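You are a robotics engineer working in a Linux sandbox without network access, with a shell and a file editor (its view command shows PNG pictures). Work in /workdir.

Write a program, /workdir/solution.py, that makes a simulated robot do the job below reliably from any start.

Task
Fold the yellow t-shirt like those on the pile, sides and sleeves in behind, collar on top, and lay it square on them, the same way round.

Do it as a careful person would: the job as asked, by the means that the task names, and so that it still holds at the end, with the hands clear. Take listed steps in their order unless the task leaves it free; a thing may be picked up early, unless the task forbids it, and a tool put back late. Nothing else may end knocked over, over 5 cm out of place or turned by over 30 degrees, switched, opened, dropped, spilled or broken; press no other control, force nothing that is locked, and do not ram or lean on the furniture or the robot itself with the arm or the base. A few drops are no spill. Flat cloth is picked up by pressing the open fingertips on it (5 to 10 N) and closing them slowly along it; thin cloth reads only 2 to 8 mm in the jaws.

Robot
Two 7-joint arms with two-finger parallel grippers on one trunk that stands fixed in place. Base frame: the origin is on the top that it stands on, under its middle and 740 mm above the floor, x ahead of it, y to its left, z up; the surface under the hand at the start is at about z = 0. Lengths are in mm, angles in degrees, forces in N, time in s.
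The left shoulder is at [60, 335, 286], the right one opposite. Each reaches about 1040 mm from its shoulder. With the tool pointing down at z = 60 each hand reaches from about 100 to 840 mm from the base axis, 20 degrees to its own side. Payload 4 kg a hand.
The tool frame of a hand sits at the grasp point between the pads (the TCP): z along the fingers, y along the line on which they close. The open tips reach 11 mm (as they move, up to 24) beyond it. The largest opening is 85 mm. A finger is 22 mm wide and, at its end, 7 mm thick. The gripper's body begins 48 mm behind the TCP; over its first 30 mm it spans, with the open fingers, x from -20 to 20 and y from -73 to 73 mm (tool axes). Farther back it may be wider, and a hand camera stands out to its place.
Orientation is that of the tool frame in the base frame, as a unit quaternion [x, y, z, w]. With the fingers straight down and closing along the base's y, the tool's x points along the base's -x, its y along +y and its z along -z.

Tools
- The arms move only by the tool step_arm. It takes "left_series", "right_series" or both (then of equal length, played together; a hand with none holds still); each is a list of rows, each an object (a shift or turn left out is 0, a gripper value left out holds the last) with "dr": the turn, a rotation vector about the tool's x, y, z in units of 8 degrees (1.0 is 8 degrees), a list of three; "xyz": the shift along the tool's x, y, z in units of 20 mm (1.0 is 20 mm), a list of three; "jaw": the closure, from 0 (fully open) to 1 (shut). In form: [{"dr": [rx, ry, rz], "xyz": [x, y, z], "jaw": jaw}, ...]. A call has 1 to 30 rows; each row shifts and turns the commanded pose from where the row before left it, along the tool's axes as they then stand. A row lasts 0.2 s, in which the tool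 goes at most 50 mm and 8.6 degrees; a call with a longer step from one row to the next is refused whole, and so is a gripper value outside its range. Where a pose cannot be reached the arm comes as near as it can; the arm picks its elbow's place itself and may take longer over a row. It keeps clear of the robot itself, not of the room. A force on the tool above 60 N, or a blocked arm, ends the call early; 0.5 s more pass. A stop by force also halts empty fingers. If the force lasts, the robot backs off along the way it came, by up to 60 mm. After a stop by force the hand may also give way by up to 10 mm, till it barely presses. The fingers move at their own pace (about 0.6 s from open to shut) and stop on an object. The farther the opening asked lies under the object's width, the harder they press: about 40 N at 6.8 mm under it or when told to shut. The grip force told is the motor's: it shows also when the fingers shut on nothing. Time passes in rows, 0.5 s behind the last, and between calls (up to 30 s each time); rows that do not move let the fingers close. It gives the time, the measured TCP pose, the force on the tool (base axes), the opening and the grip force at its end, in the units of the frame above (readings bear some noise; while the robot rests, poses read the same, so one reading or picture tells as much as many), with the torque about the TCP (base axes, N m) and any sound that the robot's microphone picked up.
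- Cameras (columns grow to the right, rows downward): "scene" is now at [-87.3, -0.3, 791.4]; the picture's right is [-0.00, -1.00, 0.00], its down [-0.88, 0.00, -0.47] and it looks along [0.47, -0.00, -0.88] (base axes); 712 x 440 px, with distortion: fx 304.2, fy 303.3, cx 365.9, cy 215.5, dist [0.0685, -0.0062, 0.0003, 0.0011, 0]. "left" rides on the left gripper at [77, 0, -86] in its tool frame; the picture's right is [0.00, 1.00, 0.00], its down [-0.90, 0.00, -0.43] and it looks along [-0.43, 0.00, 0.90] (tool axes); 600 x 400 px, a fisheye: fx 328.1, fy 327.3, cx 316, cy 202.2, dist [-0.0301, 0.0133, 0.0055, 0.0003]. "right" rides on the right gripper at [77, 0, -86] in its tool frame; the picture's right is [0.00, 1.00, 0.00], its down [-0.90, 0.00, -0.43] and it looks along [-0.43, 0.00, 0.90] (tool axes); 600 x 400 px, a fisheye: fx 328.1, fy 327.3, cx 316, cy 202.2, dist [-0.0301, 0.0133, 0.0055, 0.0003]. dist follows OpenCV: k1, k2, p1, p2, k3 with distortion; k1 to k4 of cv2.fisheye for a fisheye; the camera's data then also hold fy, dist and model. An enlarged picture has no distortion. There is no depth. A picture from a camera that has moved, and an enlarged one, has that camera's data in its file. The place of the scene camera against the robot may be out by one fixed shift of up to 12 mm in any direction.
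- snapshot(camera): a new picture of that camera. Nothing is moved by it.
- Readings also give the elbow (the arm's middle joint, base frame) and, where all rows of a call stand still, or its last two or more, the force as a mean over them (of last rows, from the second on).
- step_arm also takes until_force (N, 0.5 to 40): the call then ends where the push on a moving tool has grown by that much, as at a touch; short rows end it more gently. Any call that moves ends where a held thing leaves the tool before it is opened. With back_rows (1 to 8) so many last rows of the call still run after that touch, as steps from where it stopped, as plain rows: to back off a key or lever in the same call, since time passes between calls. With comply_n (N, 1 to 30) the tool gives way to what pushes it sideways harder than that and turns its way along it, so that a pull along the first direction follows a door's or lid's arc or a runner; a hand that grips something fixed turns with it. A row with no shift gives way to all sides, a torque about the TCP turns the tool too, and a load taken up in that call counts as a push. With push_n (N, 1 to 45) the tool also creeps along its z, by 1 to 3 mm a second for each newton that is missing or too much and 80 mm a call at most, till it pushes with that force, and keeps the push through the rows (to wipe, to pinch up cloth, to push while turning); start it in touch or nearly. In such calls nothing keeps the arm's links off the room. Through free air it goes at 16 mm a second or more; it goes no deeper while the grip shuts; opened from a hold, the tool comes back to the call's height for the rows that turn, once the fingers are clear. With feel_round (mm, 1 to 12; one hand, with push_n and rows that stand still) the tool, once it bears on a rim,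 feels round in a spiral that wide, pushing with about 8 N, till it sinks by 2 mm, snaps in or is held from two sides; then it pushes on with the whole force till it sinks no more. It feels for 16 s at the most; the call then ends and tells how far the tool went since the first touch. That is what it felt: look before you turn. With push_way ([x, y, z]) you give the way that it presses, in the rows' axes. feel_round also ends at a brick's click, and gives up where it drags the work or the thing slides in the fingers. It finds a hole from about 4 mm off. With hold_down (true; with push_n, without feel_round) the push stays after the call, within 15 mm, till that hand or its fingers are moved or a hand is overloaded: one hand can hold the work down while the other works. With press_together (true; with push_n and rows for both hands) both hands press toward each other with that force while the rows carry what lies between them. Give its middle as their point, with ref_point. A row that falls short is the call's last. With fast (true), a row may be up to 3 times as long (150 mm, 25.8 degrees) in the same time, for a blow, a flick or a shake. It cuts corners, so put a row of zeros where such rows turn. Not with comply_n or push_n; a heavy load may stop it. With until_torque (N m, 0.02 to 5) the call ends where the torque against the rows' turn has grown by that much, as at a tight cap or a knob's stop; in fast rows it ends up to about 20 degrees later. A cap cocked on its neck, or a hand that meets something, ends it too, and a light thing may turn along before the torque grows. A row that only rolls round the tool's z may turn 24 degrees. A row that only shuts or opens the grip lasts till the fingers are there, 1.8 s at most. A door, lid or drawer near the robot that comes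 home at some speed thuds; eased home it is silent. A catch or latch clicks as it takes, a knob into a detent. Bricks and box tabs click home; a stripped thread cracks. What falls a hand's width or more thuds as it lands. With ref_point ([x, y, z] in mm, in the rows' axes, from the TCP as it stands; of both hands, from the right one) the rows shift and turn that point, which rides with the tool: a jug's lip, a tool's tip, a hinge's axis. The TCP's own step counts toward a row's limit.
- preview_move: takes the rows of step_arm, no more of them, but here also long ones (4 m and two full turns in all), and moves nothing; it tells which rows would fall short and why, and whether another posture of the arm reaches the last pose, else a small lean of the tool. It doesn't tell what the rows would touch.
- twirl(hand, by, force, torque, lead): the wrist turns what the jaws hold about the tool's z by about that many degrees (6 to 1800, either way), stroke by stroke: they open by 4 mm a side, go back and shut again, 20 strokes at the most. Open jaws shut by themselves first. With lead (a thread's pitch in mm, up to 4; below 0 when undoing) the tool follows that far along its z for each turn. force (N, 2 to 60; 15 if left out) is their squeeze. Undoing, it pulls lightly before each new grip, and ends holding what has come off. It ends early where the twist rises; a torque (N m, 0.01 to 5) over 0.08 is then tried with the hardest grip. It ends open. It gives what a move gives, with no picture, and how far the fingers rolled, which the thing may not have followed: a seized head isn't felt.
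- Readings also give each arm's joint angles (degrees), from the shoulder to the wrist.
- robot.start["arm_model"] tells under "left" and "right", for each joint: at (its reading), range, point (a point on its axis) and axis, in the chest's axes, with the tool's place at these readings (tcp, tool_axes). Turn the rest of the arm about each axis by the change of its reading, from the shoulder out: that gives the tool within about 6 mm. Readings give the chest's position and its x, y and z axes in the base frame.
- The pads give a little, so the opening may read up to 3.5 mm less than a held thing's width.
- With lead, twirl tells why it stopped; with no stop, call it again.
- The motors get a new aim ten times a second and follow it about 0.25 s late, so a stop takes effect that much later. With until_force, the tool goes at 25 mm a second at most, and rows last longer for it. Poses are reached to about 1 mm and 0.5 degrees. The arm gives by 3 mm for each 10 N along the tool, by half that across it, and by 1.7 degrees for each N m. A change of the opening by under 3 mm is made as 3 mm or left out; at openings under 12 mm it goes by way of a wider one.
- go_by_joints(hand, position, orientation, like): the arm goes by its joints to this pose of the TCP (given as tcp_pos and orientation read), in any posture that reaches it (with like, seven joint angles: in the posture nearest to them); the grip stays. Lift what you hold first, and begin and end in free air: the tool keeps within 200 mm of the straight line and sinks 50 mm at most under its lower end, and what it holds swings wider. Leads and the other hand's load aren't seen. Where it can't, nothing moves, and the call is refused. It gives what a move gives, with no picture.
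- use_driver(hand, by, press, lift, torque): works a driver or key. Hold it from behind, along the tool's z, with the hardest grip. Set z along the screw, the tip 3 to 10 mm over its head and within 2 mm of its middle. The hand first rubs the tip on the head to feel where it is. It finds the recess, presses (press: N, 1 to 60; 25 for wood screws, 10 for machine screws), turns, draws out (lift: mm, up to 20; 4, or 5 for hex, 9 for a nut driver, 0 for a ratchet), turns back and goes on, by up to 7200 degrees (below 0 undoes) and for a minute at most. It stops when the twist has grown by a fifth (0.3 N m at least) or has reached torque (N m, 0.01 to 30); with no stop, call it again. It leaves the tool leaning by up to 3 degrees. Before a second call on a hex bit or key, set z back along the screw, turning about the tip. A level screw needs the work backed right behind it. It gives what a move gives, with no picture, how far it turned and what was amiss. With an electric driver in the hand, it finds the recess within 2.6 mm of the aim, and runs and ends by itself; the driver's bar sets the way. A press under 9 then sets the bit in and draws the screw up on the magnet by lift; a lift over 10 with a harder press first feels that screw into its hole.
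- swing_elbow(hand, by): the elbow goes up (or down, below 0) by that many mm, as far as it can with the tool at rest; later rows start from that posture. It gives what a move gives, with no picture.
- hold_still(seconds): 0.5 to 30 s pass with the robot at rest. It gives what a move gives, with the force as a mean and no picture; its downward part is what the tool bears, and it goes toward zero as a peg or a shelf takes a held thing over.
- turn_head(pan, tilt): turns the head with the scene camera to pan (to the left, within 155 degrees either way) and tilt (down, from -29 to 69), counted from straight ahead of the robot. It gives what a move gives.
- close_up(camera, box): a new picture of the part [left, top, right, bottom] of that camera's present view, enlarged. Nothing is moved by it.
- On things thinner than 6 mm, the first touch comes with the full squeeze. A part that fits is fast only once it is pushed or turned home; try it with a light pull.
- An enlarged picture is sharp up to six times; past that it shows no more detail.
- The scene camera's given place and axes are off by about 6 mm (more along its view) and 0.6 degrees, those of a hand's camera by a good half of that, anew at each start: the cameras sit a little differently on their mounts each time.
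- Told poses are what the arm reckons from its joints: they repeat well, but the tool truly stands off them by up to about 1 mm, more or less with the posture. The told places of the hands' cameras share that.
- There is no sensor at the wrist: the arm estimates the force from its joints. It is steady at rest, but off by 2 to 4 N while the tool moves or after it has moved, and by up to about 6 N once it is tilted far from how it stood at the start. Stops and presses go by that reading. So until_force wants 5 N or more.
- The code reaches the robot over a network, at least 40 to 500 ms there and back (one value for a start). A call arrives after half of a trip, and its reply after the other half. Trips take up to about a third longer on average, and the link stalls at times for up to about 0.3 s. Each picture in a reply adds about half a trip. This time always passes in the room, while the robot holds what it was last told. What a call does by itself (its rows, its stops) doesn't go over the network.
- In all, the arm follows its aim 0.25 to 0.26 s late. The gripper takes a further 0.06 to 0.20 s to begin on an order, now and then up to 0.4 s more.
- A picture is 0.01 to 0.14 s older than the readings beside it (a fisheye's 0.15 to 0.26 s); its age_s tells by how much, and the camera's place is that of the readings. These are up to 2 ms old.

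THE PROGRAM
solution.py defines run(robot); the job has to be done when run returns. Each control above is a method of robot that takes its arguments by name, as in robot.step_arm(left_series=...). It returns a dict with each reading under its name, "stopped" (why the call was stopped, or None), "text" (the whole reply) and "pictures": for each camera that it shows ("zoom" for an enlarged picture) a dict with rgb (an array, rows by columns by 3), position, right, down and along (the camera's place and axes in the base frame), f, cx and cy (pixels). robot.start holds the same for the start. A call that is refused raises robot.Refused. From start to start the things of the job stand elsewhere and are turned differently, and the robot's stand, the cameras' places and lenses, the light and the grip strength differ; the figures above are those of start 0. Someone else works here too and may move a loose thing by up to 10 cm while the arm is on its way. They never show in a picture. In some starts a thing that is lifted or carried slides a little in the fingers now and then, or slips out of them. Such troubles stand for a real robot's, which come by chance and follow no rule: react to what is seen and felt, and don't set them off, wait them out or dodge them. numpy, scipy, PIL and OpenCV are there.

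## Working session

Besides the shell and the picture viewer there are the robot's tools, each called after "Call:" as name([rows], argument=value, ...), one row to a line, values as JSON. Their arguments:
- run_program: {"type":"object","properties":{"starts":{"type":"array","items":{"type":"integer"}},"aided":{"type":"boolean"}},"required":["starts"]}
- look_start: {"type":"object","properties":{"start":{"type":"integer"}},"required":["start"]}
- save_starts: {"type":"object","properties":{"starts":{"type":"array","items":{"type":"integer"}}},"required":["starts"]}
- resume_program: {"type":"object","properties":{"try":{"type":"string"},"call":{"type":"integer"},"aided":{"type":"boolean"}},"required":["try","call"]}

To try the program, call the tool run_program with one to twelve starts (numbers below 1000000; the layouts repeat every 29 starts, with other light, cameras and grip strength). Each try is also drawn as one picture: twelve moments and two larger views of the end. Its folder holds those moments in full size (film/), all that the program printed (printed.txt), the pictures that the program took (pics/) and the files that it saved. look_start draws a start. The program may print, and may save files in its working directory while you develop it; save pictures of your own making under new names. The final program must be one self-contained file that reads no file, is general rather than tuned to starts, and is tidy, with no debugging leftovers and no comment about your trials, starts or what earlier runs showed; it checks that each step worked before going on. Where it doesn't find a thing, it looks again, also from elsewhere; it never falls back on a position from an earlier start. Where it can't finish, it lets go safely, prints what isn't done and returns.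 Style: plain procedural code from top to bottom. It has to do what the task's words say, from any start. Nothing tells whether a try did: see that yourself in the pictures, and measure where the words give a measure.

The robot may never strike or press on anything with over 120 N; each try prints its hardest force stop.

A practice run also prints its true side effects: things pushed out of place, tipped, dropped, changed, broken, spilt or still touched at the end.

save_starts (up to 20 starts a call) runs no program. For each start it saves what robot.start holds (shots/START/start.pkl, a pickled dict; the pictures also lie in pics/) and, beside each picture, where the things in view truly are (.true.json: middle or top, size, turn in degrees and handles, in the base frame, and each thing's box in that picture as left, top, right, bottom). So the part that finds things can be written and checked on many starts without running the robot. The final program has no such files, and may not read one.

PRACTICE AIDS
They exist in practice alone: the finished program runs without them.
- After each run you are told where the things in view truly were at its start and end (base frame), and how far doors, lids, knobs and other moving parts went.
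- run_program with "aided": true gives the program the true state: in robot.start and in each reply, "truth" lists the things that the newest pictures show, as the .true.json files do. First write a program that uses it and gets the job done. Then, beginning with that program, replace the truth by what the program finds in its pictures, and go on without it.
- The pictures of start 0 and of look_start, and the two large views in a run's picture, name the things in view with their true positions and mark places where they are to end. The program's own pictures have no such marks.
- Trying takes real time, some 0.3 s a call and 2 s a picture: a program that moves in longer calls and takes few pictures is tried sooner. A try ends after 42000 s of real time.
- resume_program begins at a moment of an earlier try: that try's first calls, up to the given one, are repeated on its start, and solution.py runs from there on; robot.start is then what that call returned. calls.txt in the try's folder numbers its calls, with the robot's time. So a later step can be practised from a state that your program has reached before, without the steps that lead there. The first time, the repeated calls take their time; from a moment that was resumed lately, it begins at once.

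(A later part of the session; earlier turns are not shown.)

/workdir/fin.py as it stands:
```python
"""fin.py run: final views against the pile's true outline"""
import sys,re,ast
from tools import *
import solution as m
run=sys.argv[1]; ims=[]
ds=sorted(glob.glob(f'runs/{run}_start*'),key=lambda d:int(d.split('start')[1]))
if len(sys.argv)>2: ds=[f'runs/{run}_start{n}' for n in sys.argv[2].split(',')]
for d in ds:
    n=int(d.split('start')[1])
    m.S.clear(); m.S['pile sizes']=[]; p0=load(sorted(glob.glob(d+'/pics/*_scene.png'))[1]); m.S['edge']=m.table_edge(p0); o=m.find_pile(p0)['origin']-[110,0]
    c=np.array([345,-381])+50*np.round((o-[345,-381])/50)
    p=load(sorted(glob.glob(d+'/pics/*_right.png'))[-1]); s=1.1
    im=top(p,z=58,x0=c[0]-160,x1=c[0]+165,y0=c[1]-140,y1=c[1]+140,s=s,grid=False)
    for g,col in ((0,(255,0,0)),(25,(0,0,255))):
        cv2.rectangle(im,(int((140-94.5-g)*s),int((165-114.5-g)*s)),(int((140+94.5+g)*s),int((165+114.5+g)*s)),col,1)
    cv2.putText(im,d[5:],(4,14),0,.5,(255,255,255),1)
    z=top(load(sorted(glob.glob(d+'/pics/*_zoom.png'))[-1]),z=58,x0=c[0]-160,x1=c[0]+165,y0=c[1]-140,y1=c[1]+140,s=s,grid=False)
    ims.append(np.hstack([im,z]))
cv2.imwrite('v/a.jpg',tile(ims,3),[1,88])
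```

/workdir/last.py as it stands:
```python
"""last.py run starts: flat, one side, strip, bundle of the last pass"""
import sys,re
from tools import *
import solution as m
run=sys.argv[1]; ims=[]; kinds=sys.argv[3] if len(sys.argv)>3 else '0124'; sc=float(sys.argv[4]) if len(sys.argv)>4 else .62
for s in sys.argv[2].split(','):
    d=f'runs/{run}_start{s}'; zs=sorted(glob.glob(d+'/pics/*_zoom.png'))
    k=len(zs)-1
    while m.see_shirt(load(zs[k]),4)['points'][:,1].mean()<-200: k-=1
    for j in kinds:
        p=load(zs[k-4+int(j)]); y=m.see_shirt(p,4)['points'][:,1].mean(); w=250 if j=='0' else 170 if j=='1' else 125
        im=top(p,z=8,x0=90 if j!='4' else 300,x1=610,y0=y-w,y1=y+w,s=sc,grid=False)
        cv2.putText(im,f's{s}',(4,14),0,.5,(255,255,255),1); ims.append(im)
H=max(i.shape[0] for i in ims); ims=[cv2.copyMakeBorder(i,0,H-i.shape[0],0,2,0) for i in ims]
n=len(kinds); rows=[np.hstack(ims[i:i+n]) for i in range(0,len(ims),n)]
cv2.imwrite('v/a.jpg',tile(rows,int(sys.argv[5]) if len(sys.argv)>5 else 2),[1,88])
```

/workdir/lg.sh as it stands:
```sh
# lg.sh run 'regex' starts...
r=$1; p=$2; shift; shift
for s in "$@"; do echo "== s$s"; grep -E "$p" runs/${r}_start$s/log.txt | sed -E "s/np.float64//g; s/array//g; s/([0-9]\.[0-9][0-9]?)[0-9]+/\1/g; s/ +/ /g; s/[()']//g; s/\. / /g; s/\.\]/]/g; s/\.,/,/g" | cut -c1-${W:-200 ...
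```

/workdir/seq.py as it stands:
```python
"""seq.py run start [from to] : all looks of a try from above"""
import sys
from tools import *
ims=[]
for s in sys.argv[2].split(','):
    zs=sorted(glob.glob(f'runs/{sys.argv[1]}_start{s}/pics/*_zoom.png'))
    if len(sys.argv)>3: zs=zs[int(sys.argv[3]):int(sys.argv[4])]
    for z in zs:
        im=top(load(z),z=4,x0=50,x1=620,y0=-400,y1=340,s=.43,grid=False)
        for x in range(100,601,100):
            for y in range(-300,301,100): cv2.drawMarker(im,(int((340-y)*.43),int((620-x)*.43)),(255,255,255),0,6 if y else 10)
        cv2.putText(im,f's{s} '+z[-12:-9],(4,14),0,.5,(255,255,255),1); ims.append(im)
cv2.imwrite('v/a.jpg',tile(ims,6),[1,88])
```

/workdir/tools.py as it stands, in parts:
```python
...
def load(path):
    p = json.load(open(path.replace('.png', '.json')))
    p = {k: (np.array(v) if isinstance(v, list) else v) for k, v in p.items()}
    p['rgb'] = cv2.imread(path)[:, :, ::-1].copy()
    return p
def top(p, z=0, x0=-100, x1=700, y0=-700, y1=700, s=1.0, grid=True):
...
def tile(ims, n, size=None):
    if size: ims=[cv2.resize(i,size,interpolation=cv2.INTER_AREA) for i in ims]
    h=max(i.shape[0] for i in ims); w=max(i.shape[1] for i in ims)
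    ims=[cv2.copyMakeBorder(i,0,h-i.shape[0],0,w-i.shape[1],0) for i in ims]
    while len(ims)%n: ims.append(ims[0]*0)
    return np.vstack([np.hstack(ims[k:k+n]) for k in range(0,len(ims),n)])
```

View /workdir/v/a.jpg

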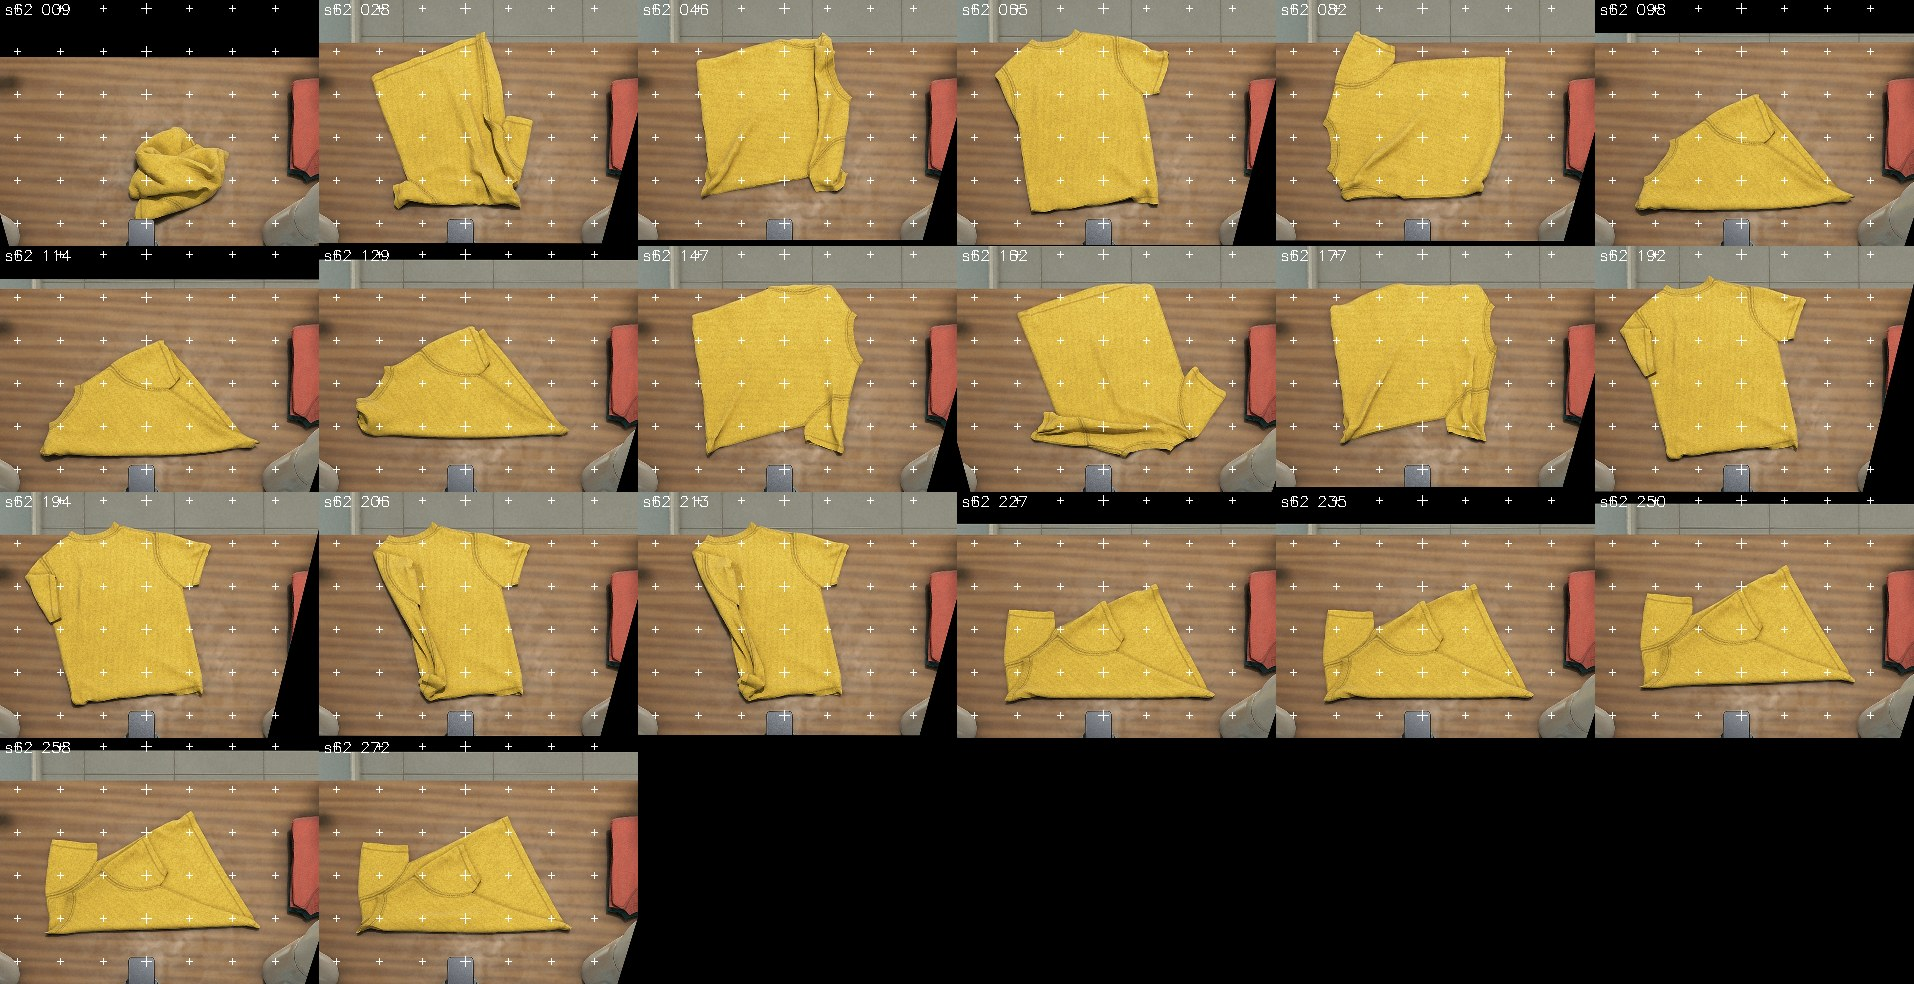

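```bash
cd /workdir; python seq.py 014 54,57,58,61 0 9; W=200 sh lg.sh 014 'chosen|seams|TROUBLE|OFF|RAISE|TIGHT|POST|PARK|fit|final' 53 54 56 57 58 60 61 63
```

```text
== s53
chosen ends {left: [172.8, 131.4, 25 , -36.8, -8 , 6 ], right: [291.4, -74 , 25 , 110.4, -0 , 0 ]} {left: -90.0, right: 90.00}
chosen side {left: [ 468.9, 173.8, 25 , -113.6, -0 , -0 ], right: [179.6, 122.4, 25 , -18 , 0 , -0 ]} {left: -90.0, right: 90.0}
chosen hem {left: [481.1, 216.5, 25 , -75.8, 0 , -0 ], right: [214.7, 148.9, 25 , -75.8, 0 , -0 ]} {left: 1.42e-14, right: 1.42e-14}
 seams 1 [0 3] [5.7 4.9]
fit -1.09 False
final -0.52 False [ 1.4 3.5 11.1 16.4] True
== s54
chosen ends {left: [111.8, 184.2, 25 , -42.4, -18.5, 16.8], right: [247.7, 1 , 25 , 125.6, -5.8, 8.1]} {left: -90.0, right: 90.0}
chosen side {left: [ 408.2, 202.7, 25 , -111.2, -0 , -0 ], right: [141.9, 146.6, 25 , -36.2, -8.1, 5.9]} {left: -90.0, right: 90.00}
chosen hem {left: [438.3, 207.1, 25 , -86.7, 0 , -0 ], right: [154.1, 190.7, 25 , -76.7, -3.5, 14.6]} {left: 0.0, right: 10.0}
 seams -3 [-31 -34] [4.9 5 ]
chosen side {left: [ 419.6, 255.8, 25 , -107.9, -0 , -0 ], right: [132.8, 163 , 25 , -37.6, -7.9, 6.1]} {left: -90.0, right: 89.99}
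chosen ends {left: [162 , 206.4, 25 , -46.6, -13.7, 14.5], right: [ 456.1, -119.3, 25 , 138 , -0 , 0 ]} {left: -89.99, right: 90.0}
chosen hem {left: [ 224.9, -166.5, 25 , -47.6, -0 , 0 ], right: [428.5, -10.7, 25 , 127.4, -0 , 0 ]} {left: -174.99, right: 2.84e-14}
chosen hem {left: [395.4, 185.3, 25 , -82.5, 0 , -0 ], right: [137.7, 151.5, 25 , -72.5, -6 , 19.1]} {left: 0.0, right: 10.0}
 seams -1 [ -3 -13] [5.4 5.3]
fit 0.45 False
final 1.45 False [14 17.1 -2.1 24.4] True
== s56
chosen ends {left: [145.5, 178.1, 25 , -53.6, -11.9, 16.1], right: [222.8, -46.3, 25 , 101.7, -0 , 0 ]} {left: -90.0, right: 90.0}
chosen side {left: [ 427 , 193.3, 25 , -112.2, -0 , -0 ], right: [142.1, 152.6, 25 , -31.6, -8.5, 5.2]} {left: -90.0, right: 90.0}
chosen hem {left: [435.9, 248.3, 25 , -76.2, 0 , -0 ], right: [172.6, 183.6, 25 , -76.2, 0 , -0 ]} {left: -4.26e-14, right: -4.26e-14}
 seams 3 [-6 -3] [4.5 4.6]
fit -3.14 False
final -2.96 False [15.9 11.3 6.7 19.3] True
== s57
chosen ends {left: [115.1, 201.9, 25 , -55.1, -14.3, 20.5], right: [215.4, -10 , 25 , 110.4, -1.7, 4.7]} {left: -90.0, right: 90.00}
chosen side {left: [ 412.7, 189.5, 25 , -117.3, -0 , -0 ], right: [135.1, 160.5, 25 , -46.2, -6.9, 7.2]} {left: -90.0, right: 90.0}
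chosen hem {left: [417.8, 245.5, 25 , -78.3, 0 , -0 ], right: [146.9, 189.4, 25 , -73.3, -4.3, 14.4]} {left: 1.42e-14, right: 5.00}
 seams 0 [-15 -17] [4.8 4.7]
chosen side {left: [139.6, -94.6, 25 , 38.3, -7.8, -6.2], right: [ 478 , -138.9, 25 , 114.1, -0 , 0 ]} {left: -90.0, right: 90.0}
chosen hem {left: [440.8, 222.8, 25 , -85 , 0 , -0 ], right: [165.3, 198.7, 25 , -85 , -0.9, 10 ]} {left: 1.42e-14, right: 1.42e-14}
 seams 8 [-14 21] [5.2 4.1]
chosen side {left: [ 482 , 222 , 25 , -110.3, -0 , -0 ], right: [135.3, 171.2, 25 , -45.1, -7.1, 7.1]} {left: -90.0, right: 90.00}
chosen hem {left: [ 163.4, -144.9, 25 , 82 , -1.4, -9.9], right: [ 435.7, -183 , 25 , 82 , 0 , 0 ]} {left: 1.42e-14, right: 1.42e-14}
 seams 1 [8 2] [4.8 4.8]
fit 0.38 False
final 0.44 False [ 5.2 5.6 -3.4 11.3] True
== s58
chosen ends {left: [241.8, 60.2, 25 , -47.6, 0 , -0 ], right: [ 338.1, -150.8, 25 , 107.8, -0 , 0 ]} {left: -90.0, right: 90.00}
chosen side {left: [ 433.6, 185.4, 25 , -111.6, -0 , -0 ], right: [149.9, 125.3, 25 , -42 , -3.7, 3.3]} {left: -90.0, right: 90.0}
chosen hem {left: [479.2, 197.2, 25 , -80.3, 0 , -0 ], right: [210.8, 151.4, 25 , -80.3, 0 , -0 ]} {left: -1.42e-14, right: -1.42e-14}
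 seams 7 [-18 5] [5.1 4.5]
chosen side {left: [ 499.2, 207.2, 25 , -108.9, -0 , -0 ], right: [162.7, 131.7, 25 , -35.7, -4.1, 2.9]} {left: -90.0, right: 90.0}
chosen ends {left: [224.3, 158.7, 25 , -44.9, -3.5, 3.5], right: [ 493.6, -218.8, 25 , 130.5, -0 , 0 ]} {left: -90.0, right: 90.0}
chosen hem {left: [ 162.1, -216.5, 25 , -47.3, -3.4, 3.7], right: [377.4, -50.4, 25 , 127.7, -0 , 0 ]} {left: -175.00, right: -2.84e-14}
 OFF 23 2 None t: 183.3 | left_tcp_pos: [175.0, -197.9, 109.8] | left_orientation: [0.92, -0.38, -0.03, -0.01] | left_wrist_force: [0.1, -0.8, -1.4] | left_wrist_torque: [0.2, 0.0, -0.0] | left_finger
chosen hem {left: [409 , 214.4, 25 , -71.6, 0 , -0 ], right: [158.5, 131.3, 25 , -71.6, -3.2, 9.5]} {left: -1.42e-14, right: -1.42e-14}
 seams 6 [-32 -30] [4 5.4]
chosen side {left: [ 491.9, 188 , 25 , -116.4, -0 , -0 ], right: [156 , 128 , 25 , -29.7, -4.3, 2.5]} {left: -90.0, right: 90.00}
chosen hem {left: [ 209.5, -157.4, 25 , 81.9, 0 , 0 ], right: [ 486.1, -196.8, 25 , 81.9, 0 , 0 ]} {left: 0.0, right: 0.0}
 seams -1 [23 -8] [3.9 5.3]
 OFF 106 14 None t: 345.9 | left_tcp_pos: [176.8, -5.8, 56.6] | left_orientation: [0.99, 0.04, 0.0, 0.00] | left_wrist_force: [0.9, 0.9, -1.8] | left_wrist_torque: [-0.1, 0.1, -0.1] | left_finger_gap:
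 RAISE right
 RAISE left
fit -3.74 False
final -4.51 False [ 9.5 8.4 6.7 20.4] True
== s60
chosen ends {left: [107 , 0.6, 25 , -35.9, -12.1, 8.8], right: [ 274.1, -147.3, 25 , 137.9, -7.4, 6.7]} {left: -90.0, right: 90.0}
chosen side {left: [ 404 , 197 , 25 , -109.2, -0 , -0 ], right: [147.5, 136.5, 25 , -51.5, -6.2, 7.8]} {left: -90.0, right: 90.0}
chosen hem {left: [431.1, 211 , 25 , -77.1, 0 , -0 ], right: [154.1, 147.5, 25 , -72.1, -3.1, 9.5]} {left: -2.84e-14, right: 4.99}
 seams 3 [-1 6] [5.3 3.9]
 POST left -2.0
fit -0.88 False
final -0.88 False [ 1.5 2.7 0.8 17.1] True
== s61
chosen ends {left: [223.4, 256.4, 25 , -58.4, -10.5, 17 ], right: [293.4, 29.8, 25 , 99.2, -0 , 0 ]} {left: -89.99, right: 90.0}
chosen side {left: [ 444.4, 254.5, 25 , -112.2, -0 , -0 ], right: [169.1, 213.3, 25 , -50.8, -3.2, 3.9]} {left: -90.0, right: 90.0}
chosen hem {left: [502.4, 238.4, 25 , -86.7, 0 , -0 ], right: [214.3, 221.8, 25 , -86.7, 0 , -0 ]} {left: 0.0, right: 0.0}
 seams 15 [-41 -5] [3.3 3.9]
chosen side {left: [ 473.8, 279.3, 25 , -110.3, -0 , -0 ], right: [163.4, 201.8, 25 , -38.8, -3.9, 3.1]} {left: -90.0, right: 90.0}
chosen ends {left: [ 545.9, 202.5, 25 , -134.1, -0 , -0 ], right: [218.6, -95.1, 25 , 38.1, 0 , 0 ]} {left: -90.0, right: 90.00}
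chosen ends {left: [435.2, -15.9, 25 , -30.4, -0 , 0 ], right: [ 196.5, -135.5, 25 , 57.8, -2.7, -4.2]} {left: 89.99, right: 90.0}
chosen ends {left: [ 541.9, 71.9, 25 , -145.2, -0 , -0 ], right: [126.3, -50.8, 25 , 39.7, -3.8, -3.2]} {left: -90.0, right: 90.00}
chosen ends {left: [ 186.3, -127.3, 25 , 66.8, 0 , 0 ], right: [420.2, -32.2, 25 , 137.4, -0 , 0 ]} {left: -90.0, right: 90.0}
chosen ends {left: [ 541.4, 96 , 25 , -136.7, -0 , -0 ], right: [140.7, -65.8, 25 , 31 , 0 , 0 ]} {left: -90.0, right: 90.0}
chosen side {left: [ 467.9, 260.8, 25 , -136.5, -0 , -0 ], right: [200.8, 328.3, 25 , -30.7, 0 , -0 ]} {left: -90.0, right: 90.00}
chosen hem {left: [487.2, 253.2, 25 , -81.7, 0 , -0 ], right: [199.1, 211 , 25 , -81.7, 0 , -0 ]} {left: 0.0, right: 0.0}
 seams 13 [-23 9] [5.1 4.1]
fit 5.30 False
final 5.87 False [-1 9.6 0.3 26.9] True
== s63
chosen ends {left: [201.7, 116.1, 25 , -69.1, -1.8, 4.7], right: [ 238.4, -121 , 25 , 92.3, -0 , 0 ]} {left: -90.00, right: 90.0}
chosen side {left: [ 457.1, 223.2, 25 , -109.1, -0 , -0 ], right: [181.1, 164.5, 25 , -45.8, 0 , -0 ]} {left: -90.0, right: 90.0}
chosen hem {left: [489.3, 222 , 25 , -75.9, 0 , -0 ], right: [213.2, 152.7, 25 , -75.9, 0 , -0 ]} {left: 1.42e-14, right: 1.42e-14}
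 seams 5 [ 0 16] [5.1 4 ]
fit 11.51 False
final 11.70 False [-12.2 10.4 10.1 6 ] True
```

View /workdir/v/a.jpg

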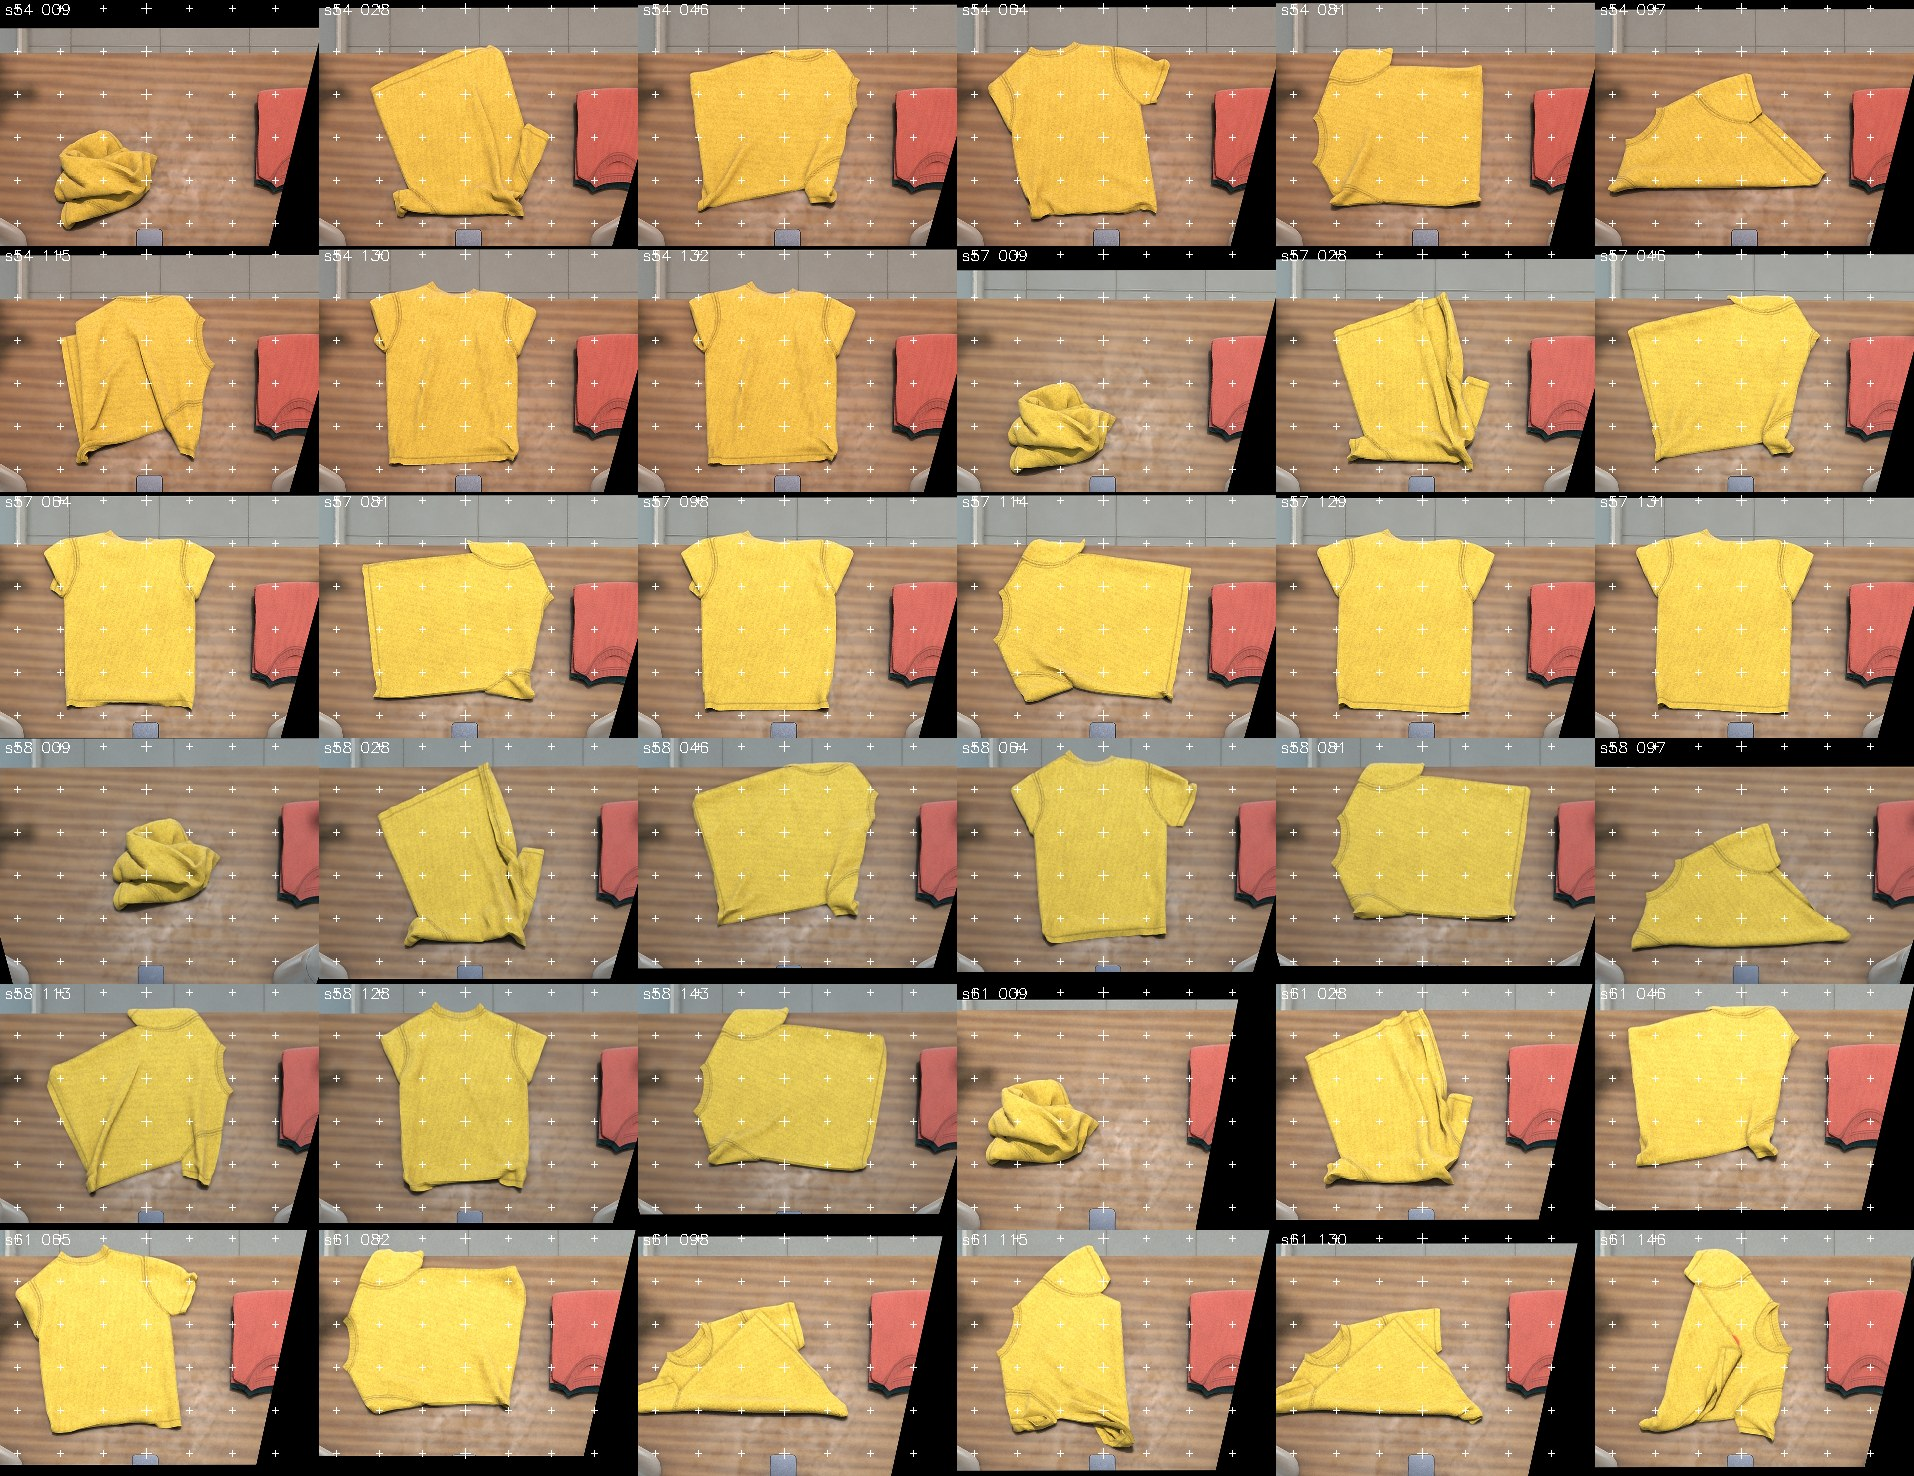

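```bash
cd /workdir; python fin.py 014 53,54,56,57,58,60,61,63
```

```text
(no output)
```

View /workdir/v/a.jpg

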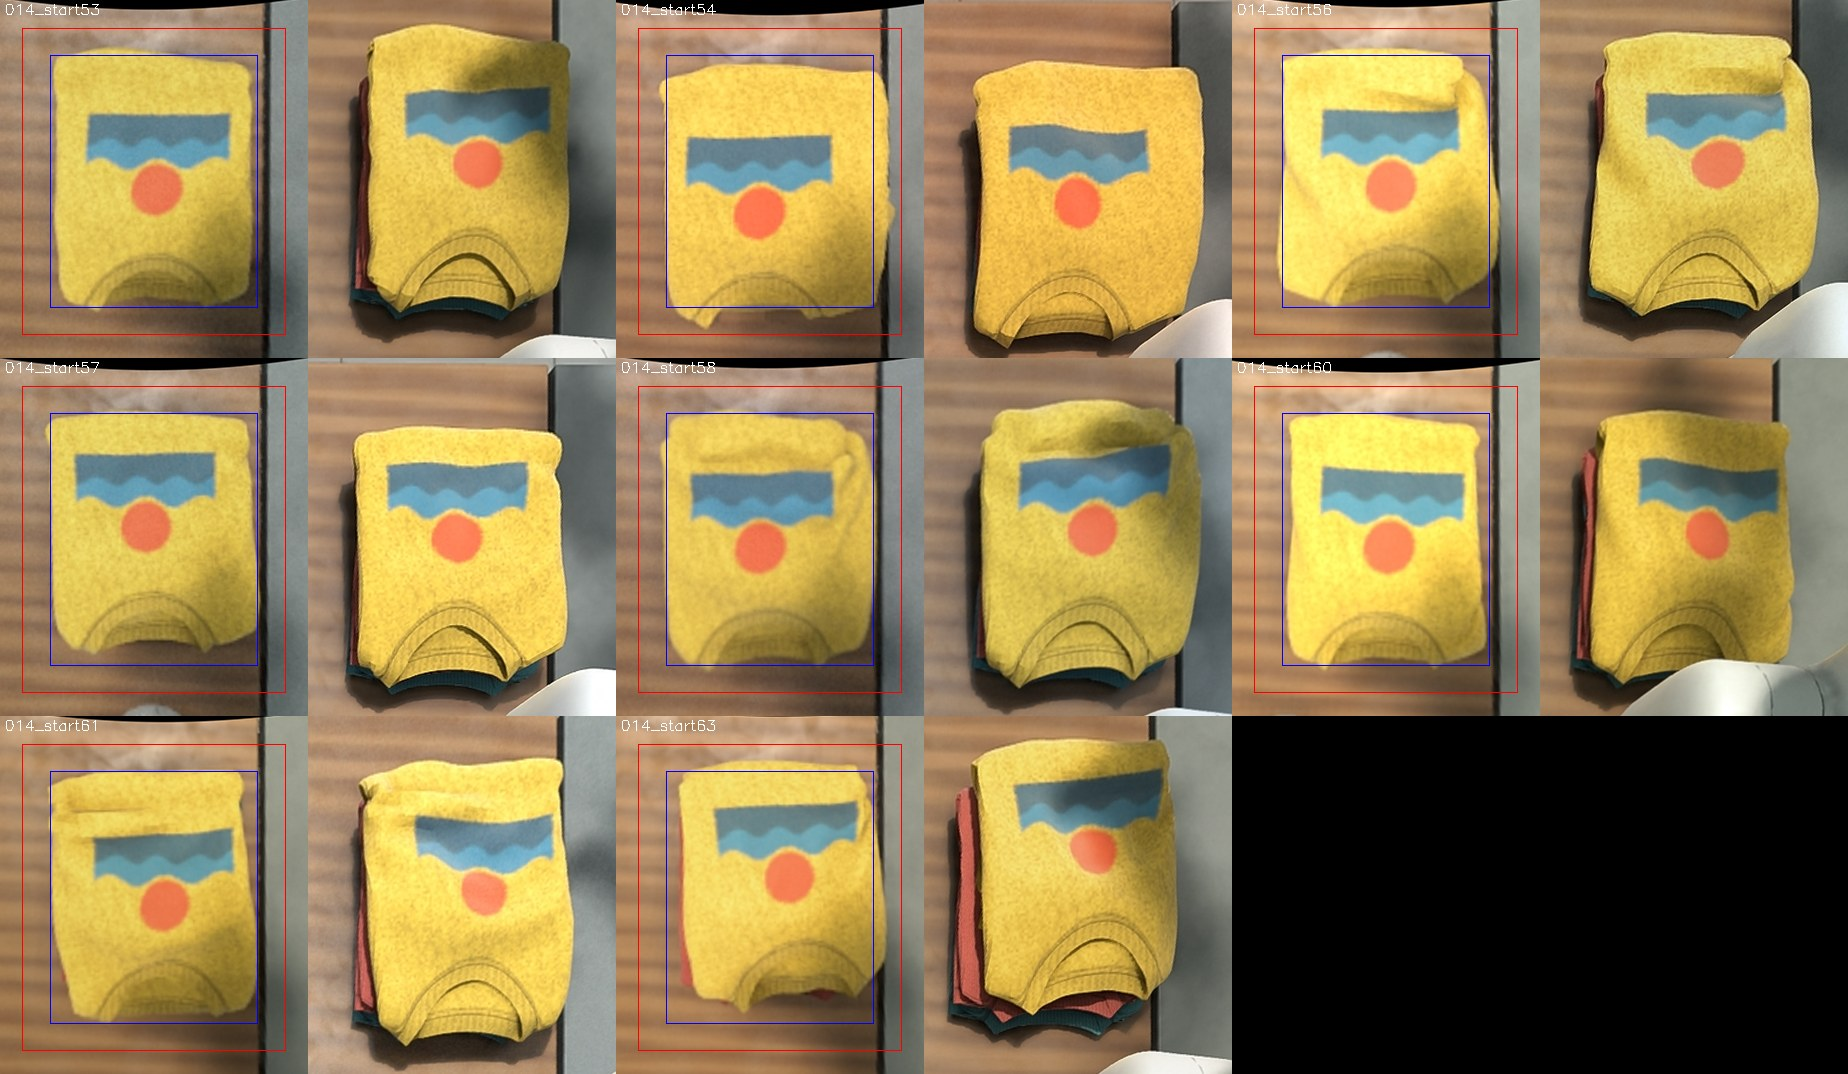

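```bash
cd /workdir; cat > ends.py <<'E'
"""ends.py run starts: bundle, hand views before the last pinch, laid and held, released"""
import sys
from tools import *
ims=[]
for s in sys.argv[2].split(','):
    d=f'runs/{sys.argv[1]}_start{s}/pics/'; zs=sorted(glob.glob(d+'*_zoom.png'))
    for z,zz in ((zs[-3],12),(zs[-2],60),(zs[-1],60)):
        p=load(z); hsv=cv2.cvtColor(top(p,z=zz,x0=100,x1=620,y0=-600,y1=300,grid=False),cv2.COLOR_BGR2HSV)
        yy,xx=np.nonzero((hsv[...,0]>20)&(hsv[...,0]<36)&(hsv[...,1]>150)); c=620-np.median(yy),300-np.median(xx)
        im=top(p,z=zz,x0=c[0]-150,x1=c[0]+160,y0=c[1]-135,y1=c[1]+135,s=1.15,grid=False)
        cv2.putText(im,f's{s}',(4,14),0,.5,(255,255,255),1); ims.append(im)
cv2.imwrite('v/a.jpg',tile(ims,6),[1,88])
E
python ends.py 014 56,58,61,63,53,60; W=330 sh lg.sh 014 '^bend|^edge \{.right|^measure.*wanted 17[3-9]|stacked' 56 58 61 63 53 60 | cut -c1-250
```

```text
== s56
edge {right: -62.77, 17.42, left: 56.20, 12.91} {left: [137.1, 107 , 25 , 89.7, 0 , 5 ], right: [141 , -12 , 25 , -90.3, 0.1, 10 ]} 80
bend 221.81 {left: 22.10, right: -5.0}
measure {origin: [343.2, 34.6], axis: [1 , 0.1], width: 192.17, length: 196.47} wanted 178 bulge 3 [[-82.0, 92.0], [-95.0, 94.0], [-97.0, 97.0], [42.0, 64.0], None, None]
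edge {right: -63.30, 15.88, left: 65.74, 13.57} {left: [350.9, 101.2, 25 , -84.9, 0.4, -5 ], right: [364.6, -27.1, 25 , -84.9, -1.3, 14.9]} 58
[stacked] t=220.8 real=3903 stop=
== s58
edge {right: -56.00, 11.63, left: 52.12, 20.39} {left: [152.1, 58.4, 25 , 93.5, -0 , 0 ], right: [149.9, -50.1, 25 , -86.5, -0.3, 5 ]} 70
bend 235.94 {left: 27.05, right: 9.70}
measure {origin: [358.8, 18.8], axis: [1, 0], width: 187.05, length: 212.42} wanted 177 bulge 2 [[-75.0, 86.0], [-93.0, 94.0], [-95.0, 95.0], [-81.0, 89.0], None, None]
edge {right: -63.32, 26.95, left: 64.80, 21.55} {left: [377.6, 84.5, 25 , -87.6, 0.2, -5 ], right: [388.3, -43.3, 25 , -87.6, -0.6, 15 ]} 63
[stacked] t=405.0 real=7187 stop=
== s61
edge {right: -53.85, 15.93, left: 58.24, 17.72} {left: [141.9, 150.9, 25 , 92.6, -0.7, 15 ], right: [145.2, 38.9, 25 , -87.4, -0.9, 20 ]} 100
bend 219.86 {left: 19.02, right: -1.93}
measure {origin: [331 , 93.8], axis: [1 , 0.1], width: 176.77, length: 229.56} wanted 175 bulge 2 [[-88.0, 88.0], [-88.0, 88.0], [-88.0, 88.0], [-84.0, 85.0], None, None]
edge {right: -62.10, 23.11, left: 61.30, 11.62} {left: [337.6, 155.8, 25 , -85.3, 0.8, -10 ], right: [359.1, 33.8, 25 , -85.3, -1.2, 14.9]} 62
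[stacked] t=502.6 real=8552 stop=
== s63
edge {right: -56.19, 14.29, left: 55.68, 18.28} {left: [166.5, 62.3, 25 , 94.6, -0 , 0 ], right: [171.6, -49.6, 25 , -85.4, -0.4, 5 ]} 70
bend 234.19 {left: 0.26, right: -5.0}
measure {origin: [379.1, 22.4], axis: [1 , 0.1], width: 183.31, length: 212.29} wanted 178 bulge 2 [[-85.0, 86.0], [-91.0, 91.0], [-93.0, 93.0], [-56.0, 93.0], None, None]
edge {right: -60.28, 24.06, left: 61.35, 9.85} {left: [385.1, 84.3, 25 , -86.4, 0.6, -10 ], right: [406.9, -36.2, 25 , -86.4, -0.9, 15 ]} 63
[stacked] t=261.8 real=4329 stop=
== s53
edge {right: -64.55, 13.70, left: 53.71, 17.43} {left: [167.2, 62.8, 25 , 91.8, -0 , 0 ], right: [167.1, -55.5, 25 , -88.2, -0.2, 5 ]} 70
bend 229.07 {left: -1.12, right: 9.02}
measure {origin: [373.7, 7.8], axis: [1 , 0.1], width: 177.12, length: 206.55} wanted 177 bulge 1 [[-89.0, 89.0], [-88.0, 89.0], [-89.0, 89.0], [-55.0, 82.0], None, None]
edge {right: -62.74, 9.98, left: 61.27, 19.51} {left: [387.5, 70.6, 25 , -84.7, 0.9, -10 ], right: [389.5, -53.8, 25 , -84.7, -1.4, 14.9]} 62
[stacked] t=220.8 real=3703 stop=
== s60
edge {right: -55.35, 14.82, left: 57.00, 17.84} {left: [132.7, 71.6, 25 , 93.8, -0 , 0 ], right: [144.4, -40.2, 25 , -82.5, -0.7, 5 ]} 72
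bend 232.47 {left: 18.53, right: 21.65}
measure {origin: [358.4, 33.7], axis: [1 , 0.2], width: 175.07, length: 193.24} wanted 175 bulge 4 [[-87.0, 88.0], [-87.0, 87.0], [-89.0, 88.0], None, None, None]
edge {right: -60.63, 9.93, left: 61.59, 16.54} {left: [360.7, 97.4, 25 , -77 , 2.2, -9.7], right: [381.7, -23.2, 25 , -77 , -3.4, 14.6]} 58
[stacked] t=220.8 real=3975 stop=
```

View /workdir/v/a.jpg

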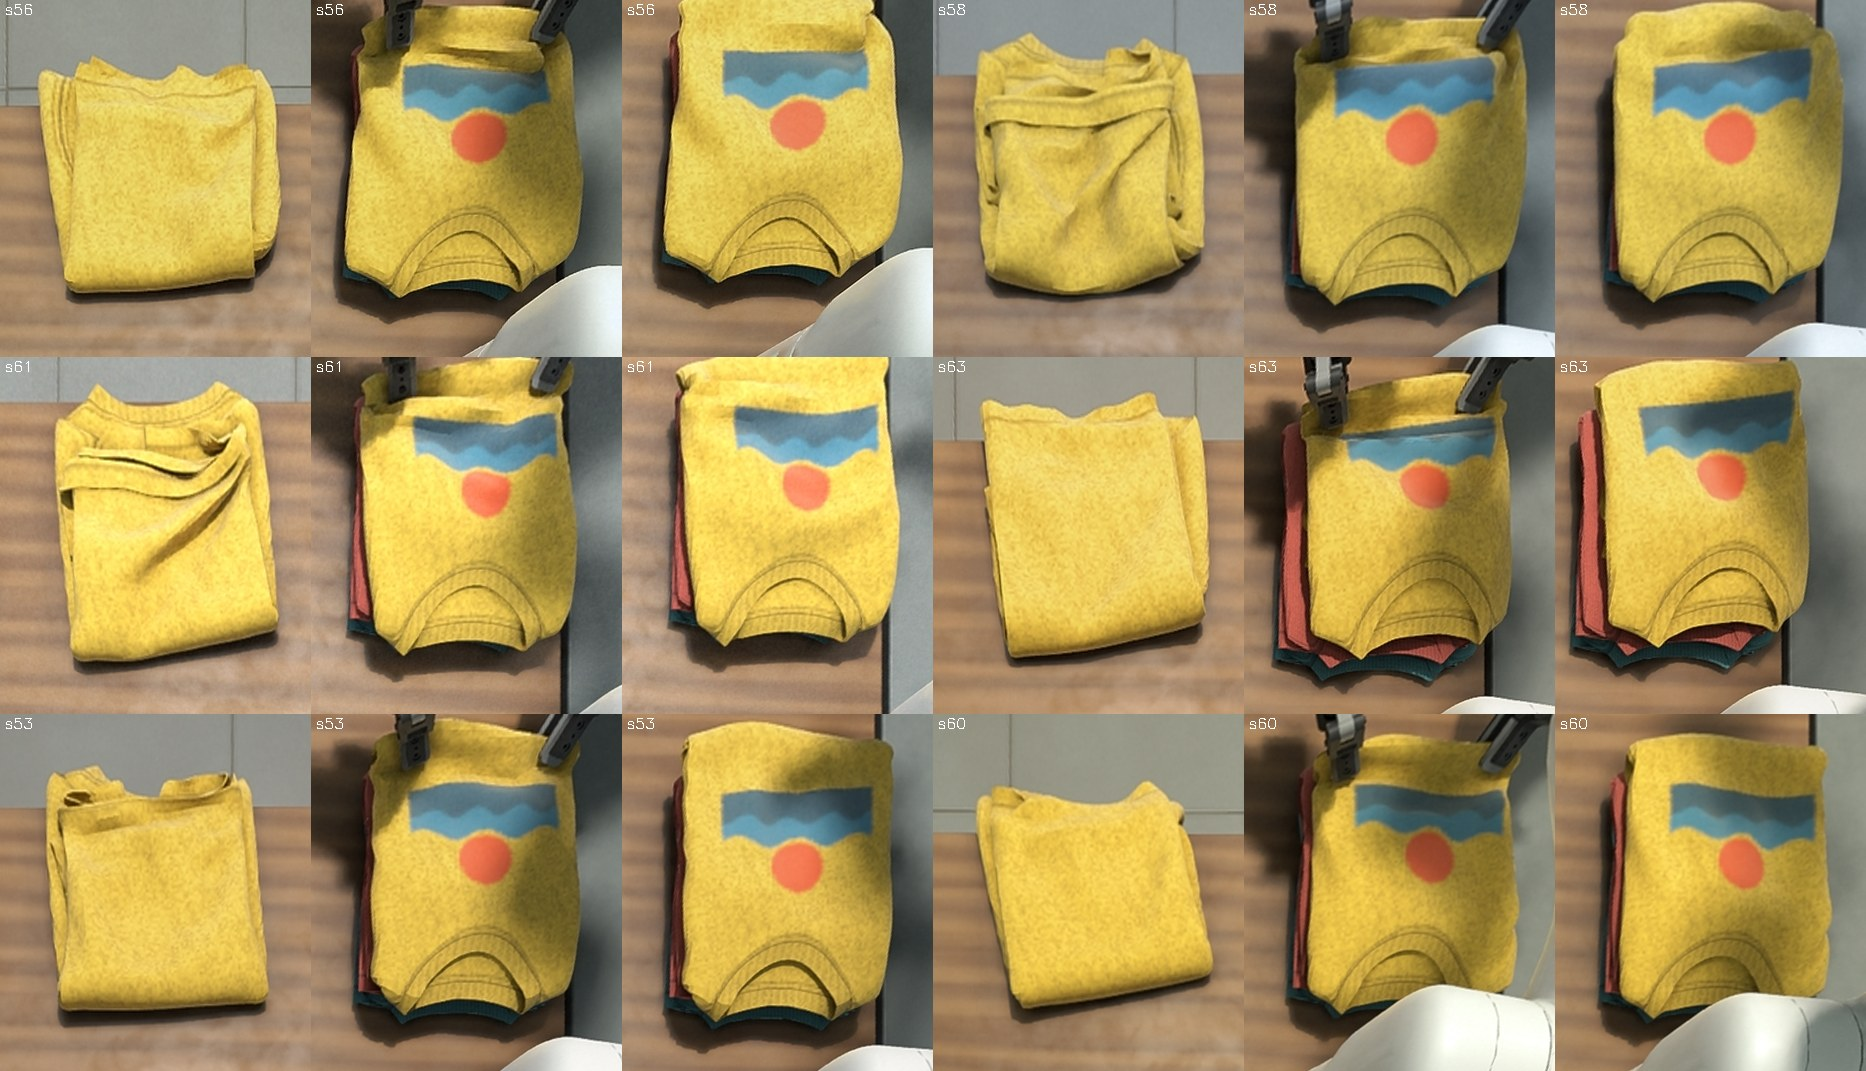

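```bash
cd /workdir; python last.py 014 56,58,61,63,53,54 1234 0.85 2 2>&1; W=250 sh lg.sh 014 '^measure' 56 58 61 54 | cut -c1-250
```

```text
== s56
measure {origin: [130.8, 31 ], axis: [ 1, -0], width: 291.61, length: 398.18} wanted 293 bulge 0 [[-140.0, 137.0], [-145.0, 144.0], [-146.0, 147.0], [-150.0, 150.0], [-171.0, 183.0], [-198.0, 205.0]]
measure {origin: [125.1, 1.7], axis: [ 1, -0], width: 251.67, length: 406.79} wanted 231 bulge 2 [[-120.0, 123.0], [-124.0, 125.0], [-126.0, 127.0], [-126.0, 127.0], [-144.0, 123.0], [-170.0, 124.0]]
measure {origin: [123.9, 50.9], axis: [ 1, -0], width: 163.48, length: 401.82} wanted 171 bulge 16 [[-84.0, 76.0], [-83.0, 78.0], [-80.0, 82.0], [-76.0, 86.0], [-90.0, 90.0], [-97.0, 96.0]]
measure {origin: [343.2, 34.6], axis: [1 , 0.1], width: 192.17, length: 196.47} wanted 178 bulge 3 [[-82.0, 92.0], [-95.0, 94.0], [-97.0, 97.0], [42.0, 64.0], None, None]
== s58
measure {origin: [138.9, 4.3], axis: [1 , 0.1], width: 297.32, length: 436.54} wanted 298 bulge 0 [[-145.0, 147.0], [-149.0, 147.0], [-148.0, 150.0], [-150.0, 148.0], [-169.0, 150.0], [-198.0, 176.0]]
measure {origin: [135.8, -33.9], axis: [1 , 0.1], width: 227.98, length: 442.67} wanted 233 bulge 5 [[-108.0, 108.0], [-113.0, 115.0], [-115.0, 114.0], [-120.0, 118.0], [-142.0, 118.0], [-173.0, 118.0]]
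measure {origin: [134.9, 5.1], axis: [1 , 0.1], width: 163.10, length: 437.45} wanted 170 bulge 13 [[-72.0, 69.0], [-78.0, 77.0], [-78.0, 79.0], [-77.0, 85.0], [-89.0, 88.0], [-95.0, 91.0]]
measure {origin: [358.8, 18.8], axis: [1, 0], width: 187.05, length: 212.42} wanted 177 bulge 2 [[-75.0, 86.0], [-93.0, 94.0], [-95.0, 95.0], [-81.0, 89.0], None, None]
== s61
measure {origin: [143.4, 68.7], axis: [1, 0], width: 307.07, length: 428.98} wanted 307 bulge 0 [[-145.0, 158.0], [-152.0, 152.0], [-154.0, 154.0], [-154.0, 157.0], [-206.0, 178.0], [-224.0, 197.0]]
measure {origin: [137.8, 35.9], axis: [1 , 0.1], width: 252.26, length: 433.98} wanted 237 bulge 7 [[-115.0, 118.0], [-123.0, 121.0], [-127.0, 127.0], [-129.0, 130.0], [-186.0, 132.0], [-201.0, 132.0]]
measure {origin: [126.9, 91.9], axis: [1, 0], width: 169.03, length: 432.99} wanted 168 bulge 5 [[-74.0, 74.0], [-77.0, 78.0], [-81.0, 81.0], [-86.0, 84.0], [-87.0, 87.0], [-89.0, 89.0]]
measure {origin: [331 , 93.8], axis: [1 , 0.1], width: 176.77, length: 229.56} wanted 175 bulge 2 [[-88.0, 88.0], [-88.0, 88.0], [-88.0, 88.0], [-84.0, 85.0], None, None]
== s54
measure {origin: [121 , 34.5], axis: [1, 0], width: 296.51, length: 408.48} wanted 297 bulge 0 [[-147.0, 144.0], [-147.0, 147.0], [-149.0, 149.0], [-149.0, 150.0], [-166.0, 175.0], [-191.0, 180.0]]
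measure {origin: [114.9, -5.3], axis: [1, 0], width: 227.70, length: 419.29} wanted 233 bulge 4 [[-113.0, 112.0], [-112.0, 112.0], [-115.0, 115.0], [-118.0, 117.0], [-135.0, 115.0], [-163.0, 114.0]]
measure {origin: [113.2, 25.1], axis: [1, 0], width: 185.26, length: 415.04} wanted 171 bulge 2 [[-95.0, 81.0], [-92.0, 83.0], [-83.0, 88.0], [-93.0, 93.0], [-94.0, 94.0], [-94.0, 94.0]]
measure {origin: [336.3, 12.4], axis: [1 , 0.1], width: 190.43, length: 197.04} wanted 178 bulge 6 [[-101.0, 99.0], [-97.0, 98.0], [-93.0, 94.0], [67.0, 89.0], None, None]
```

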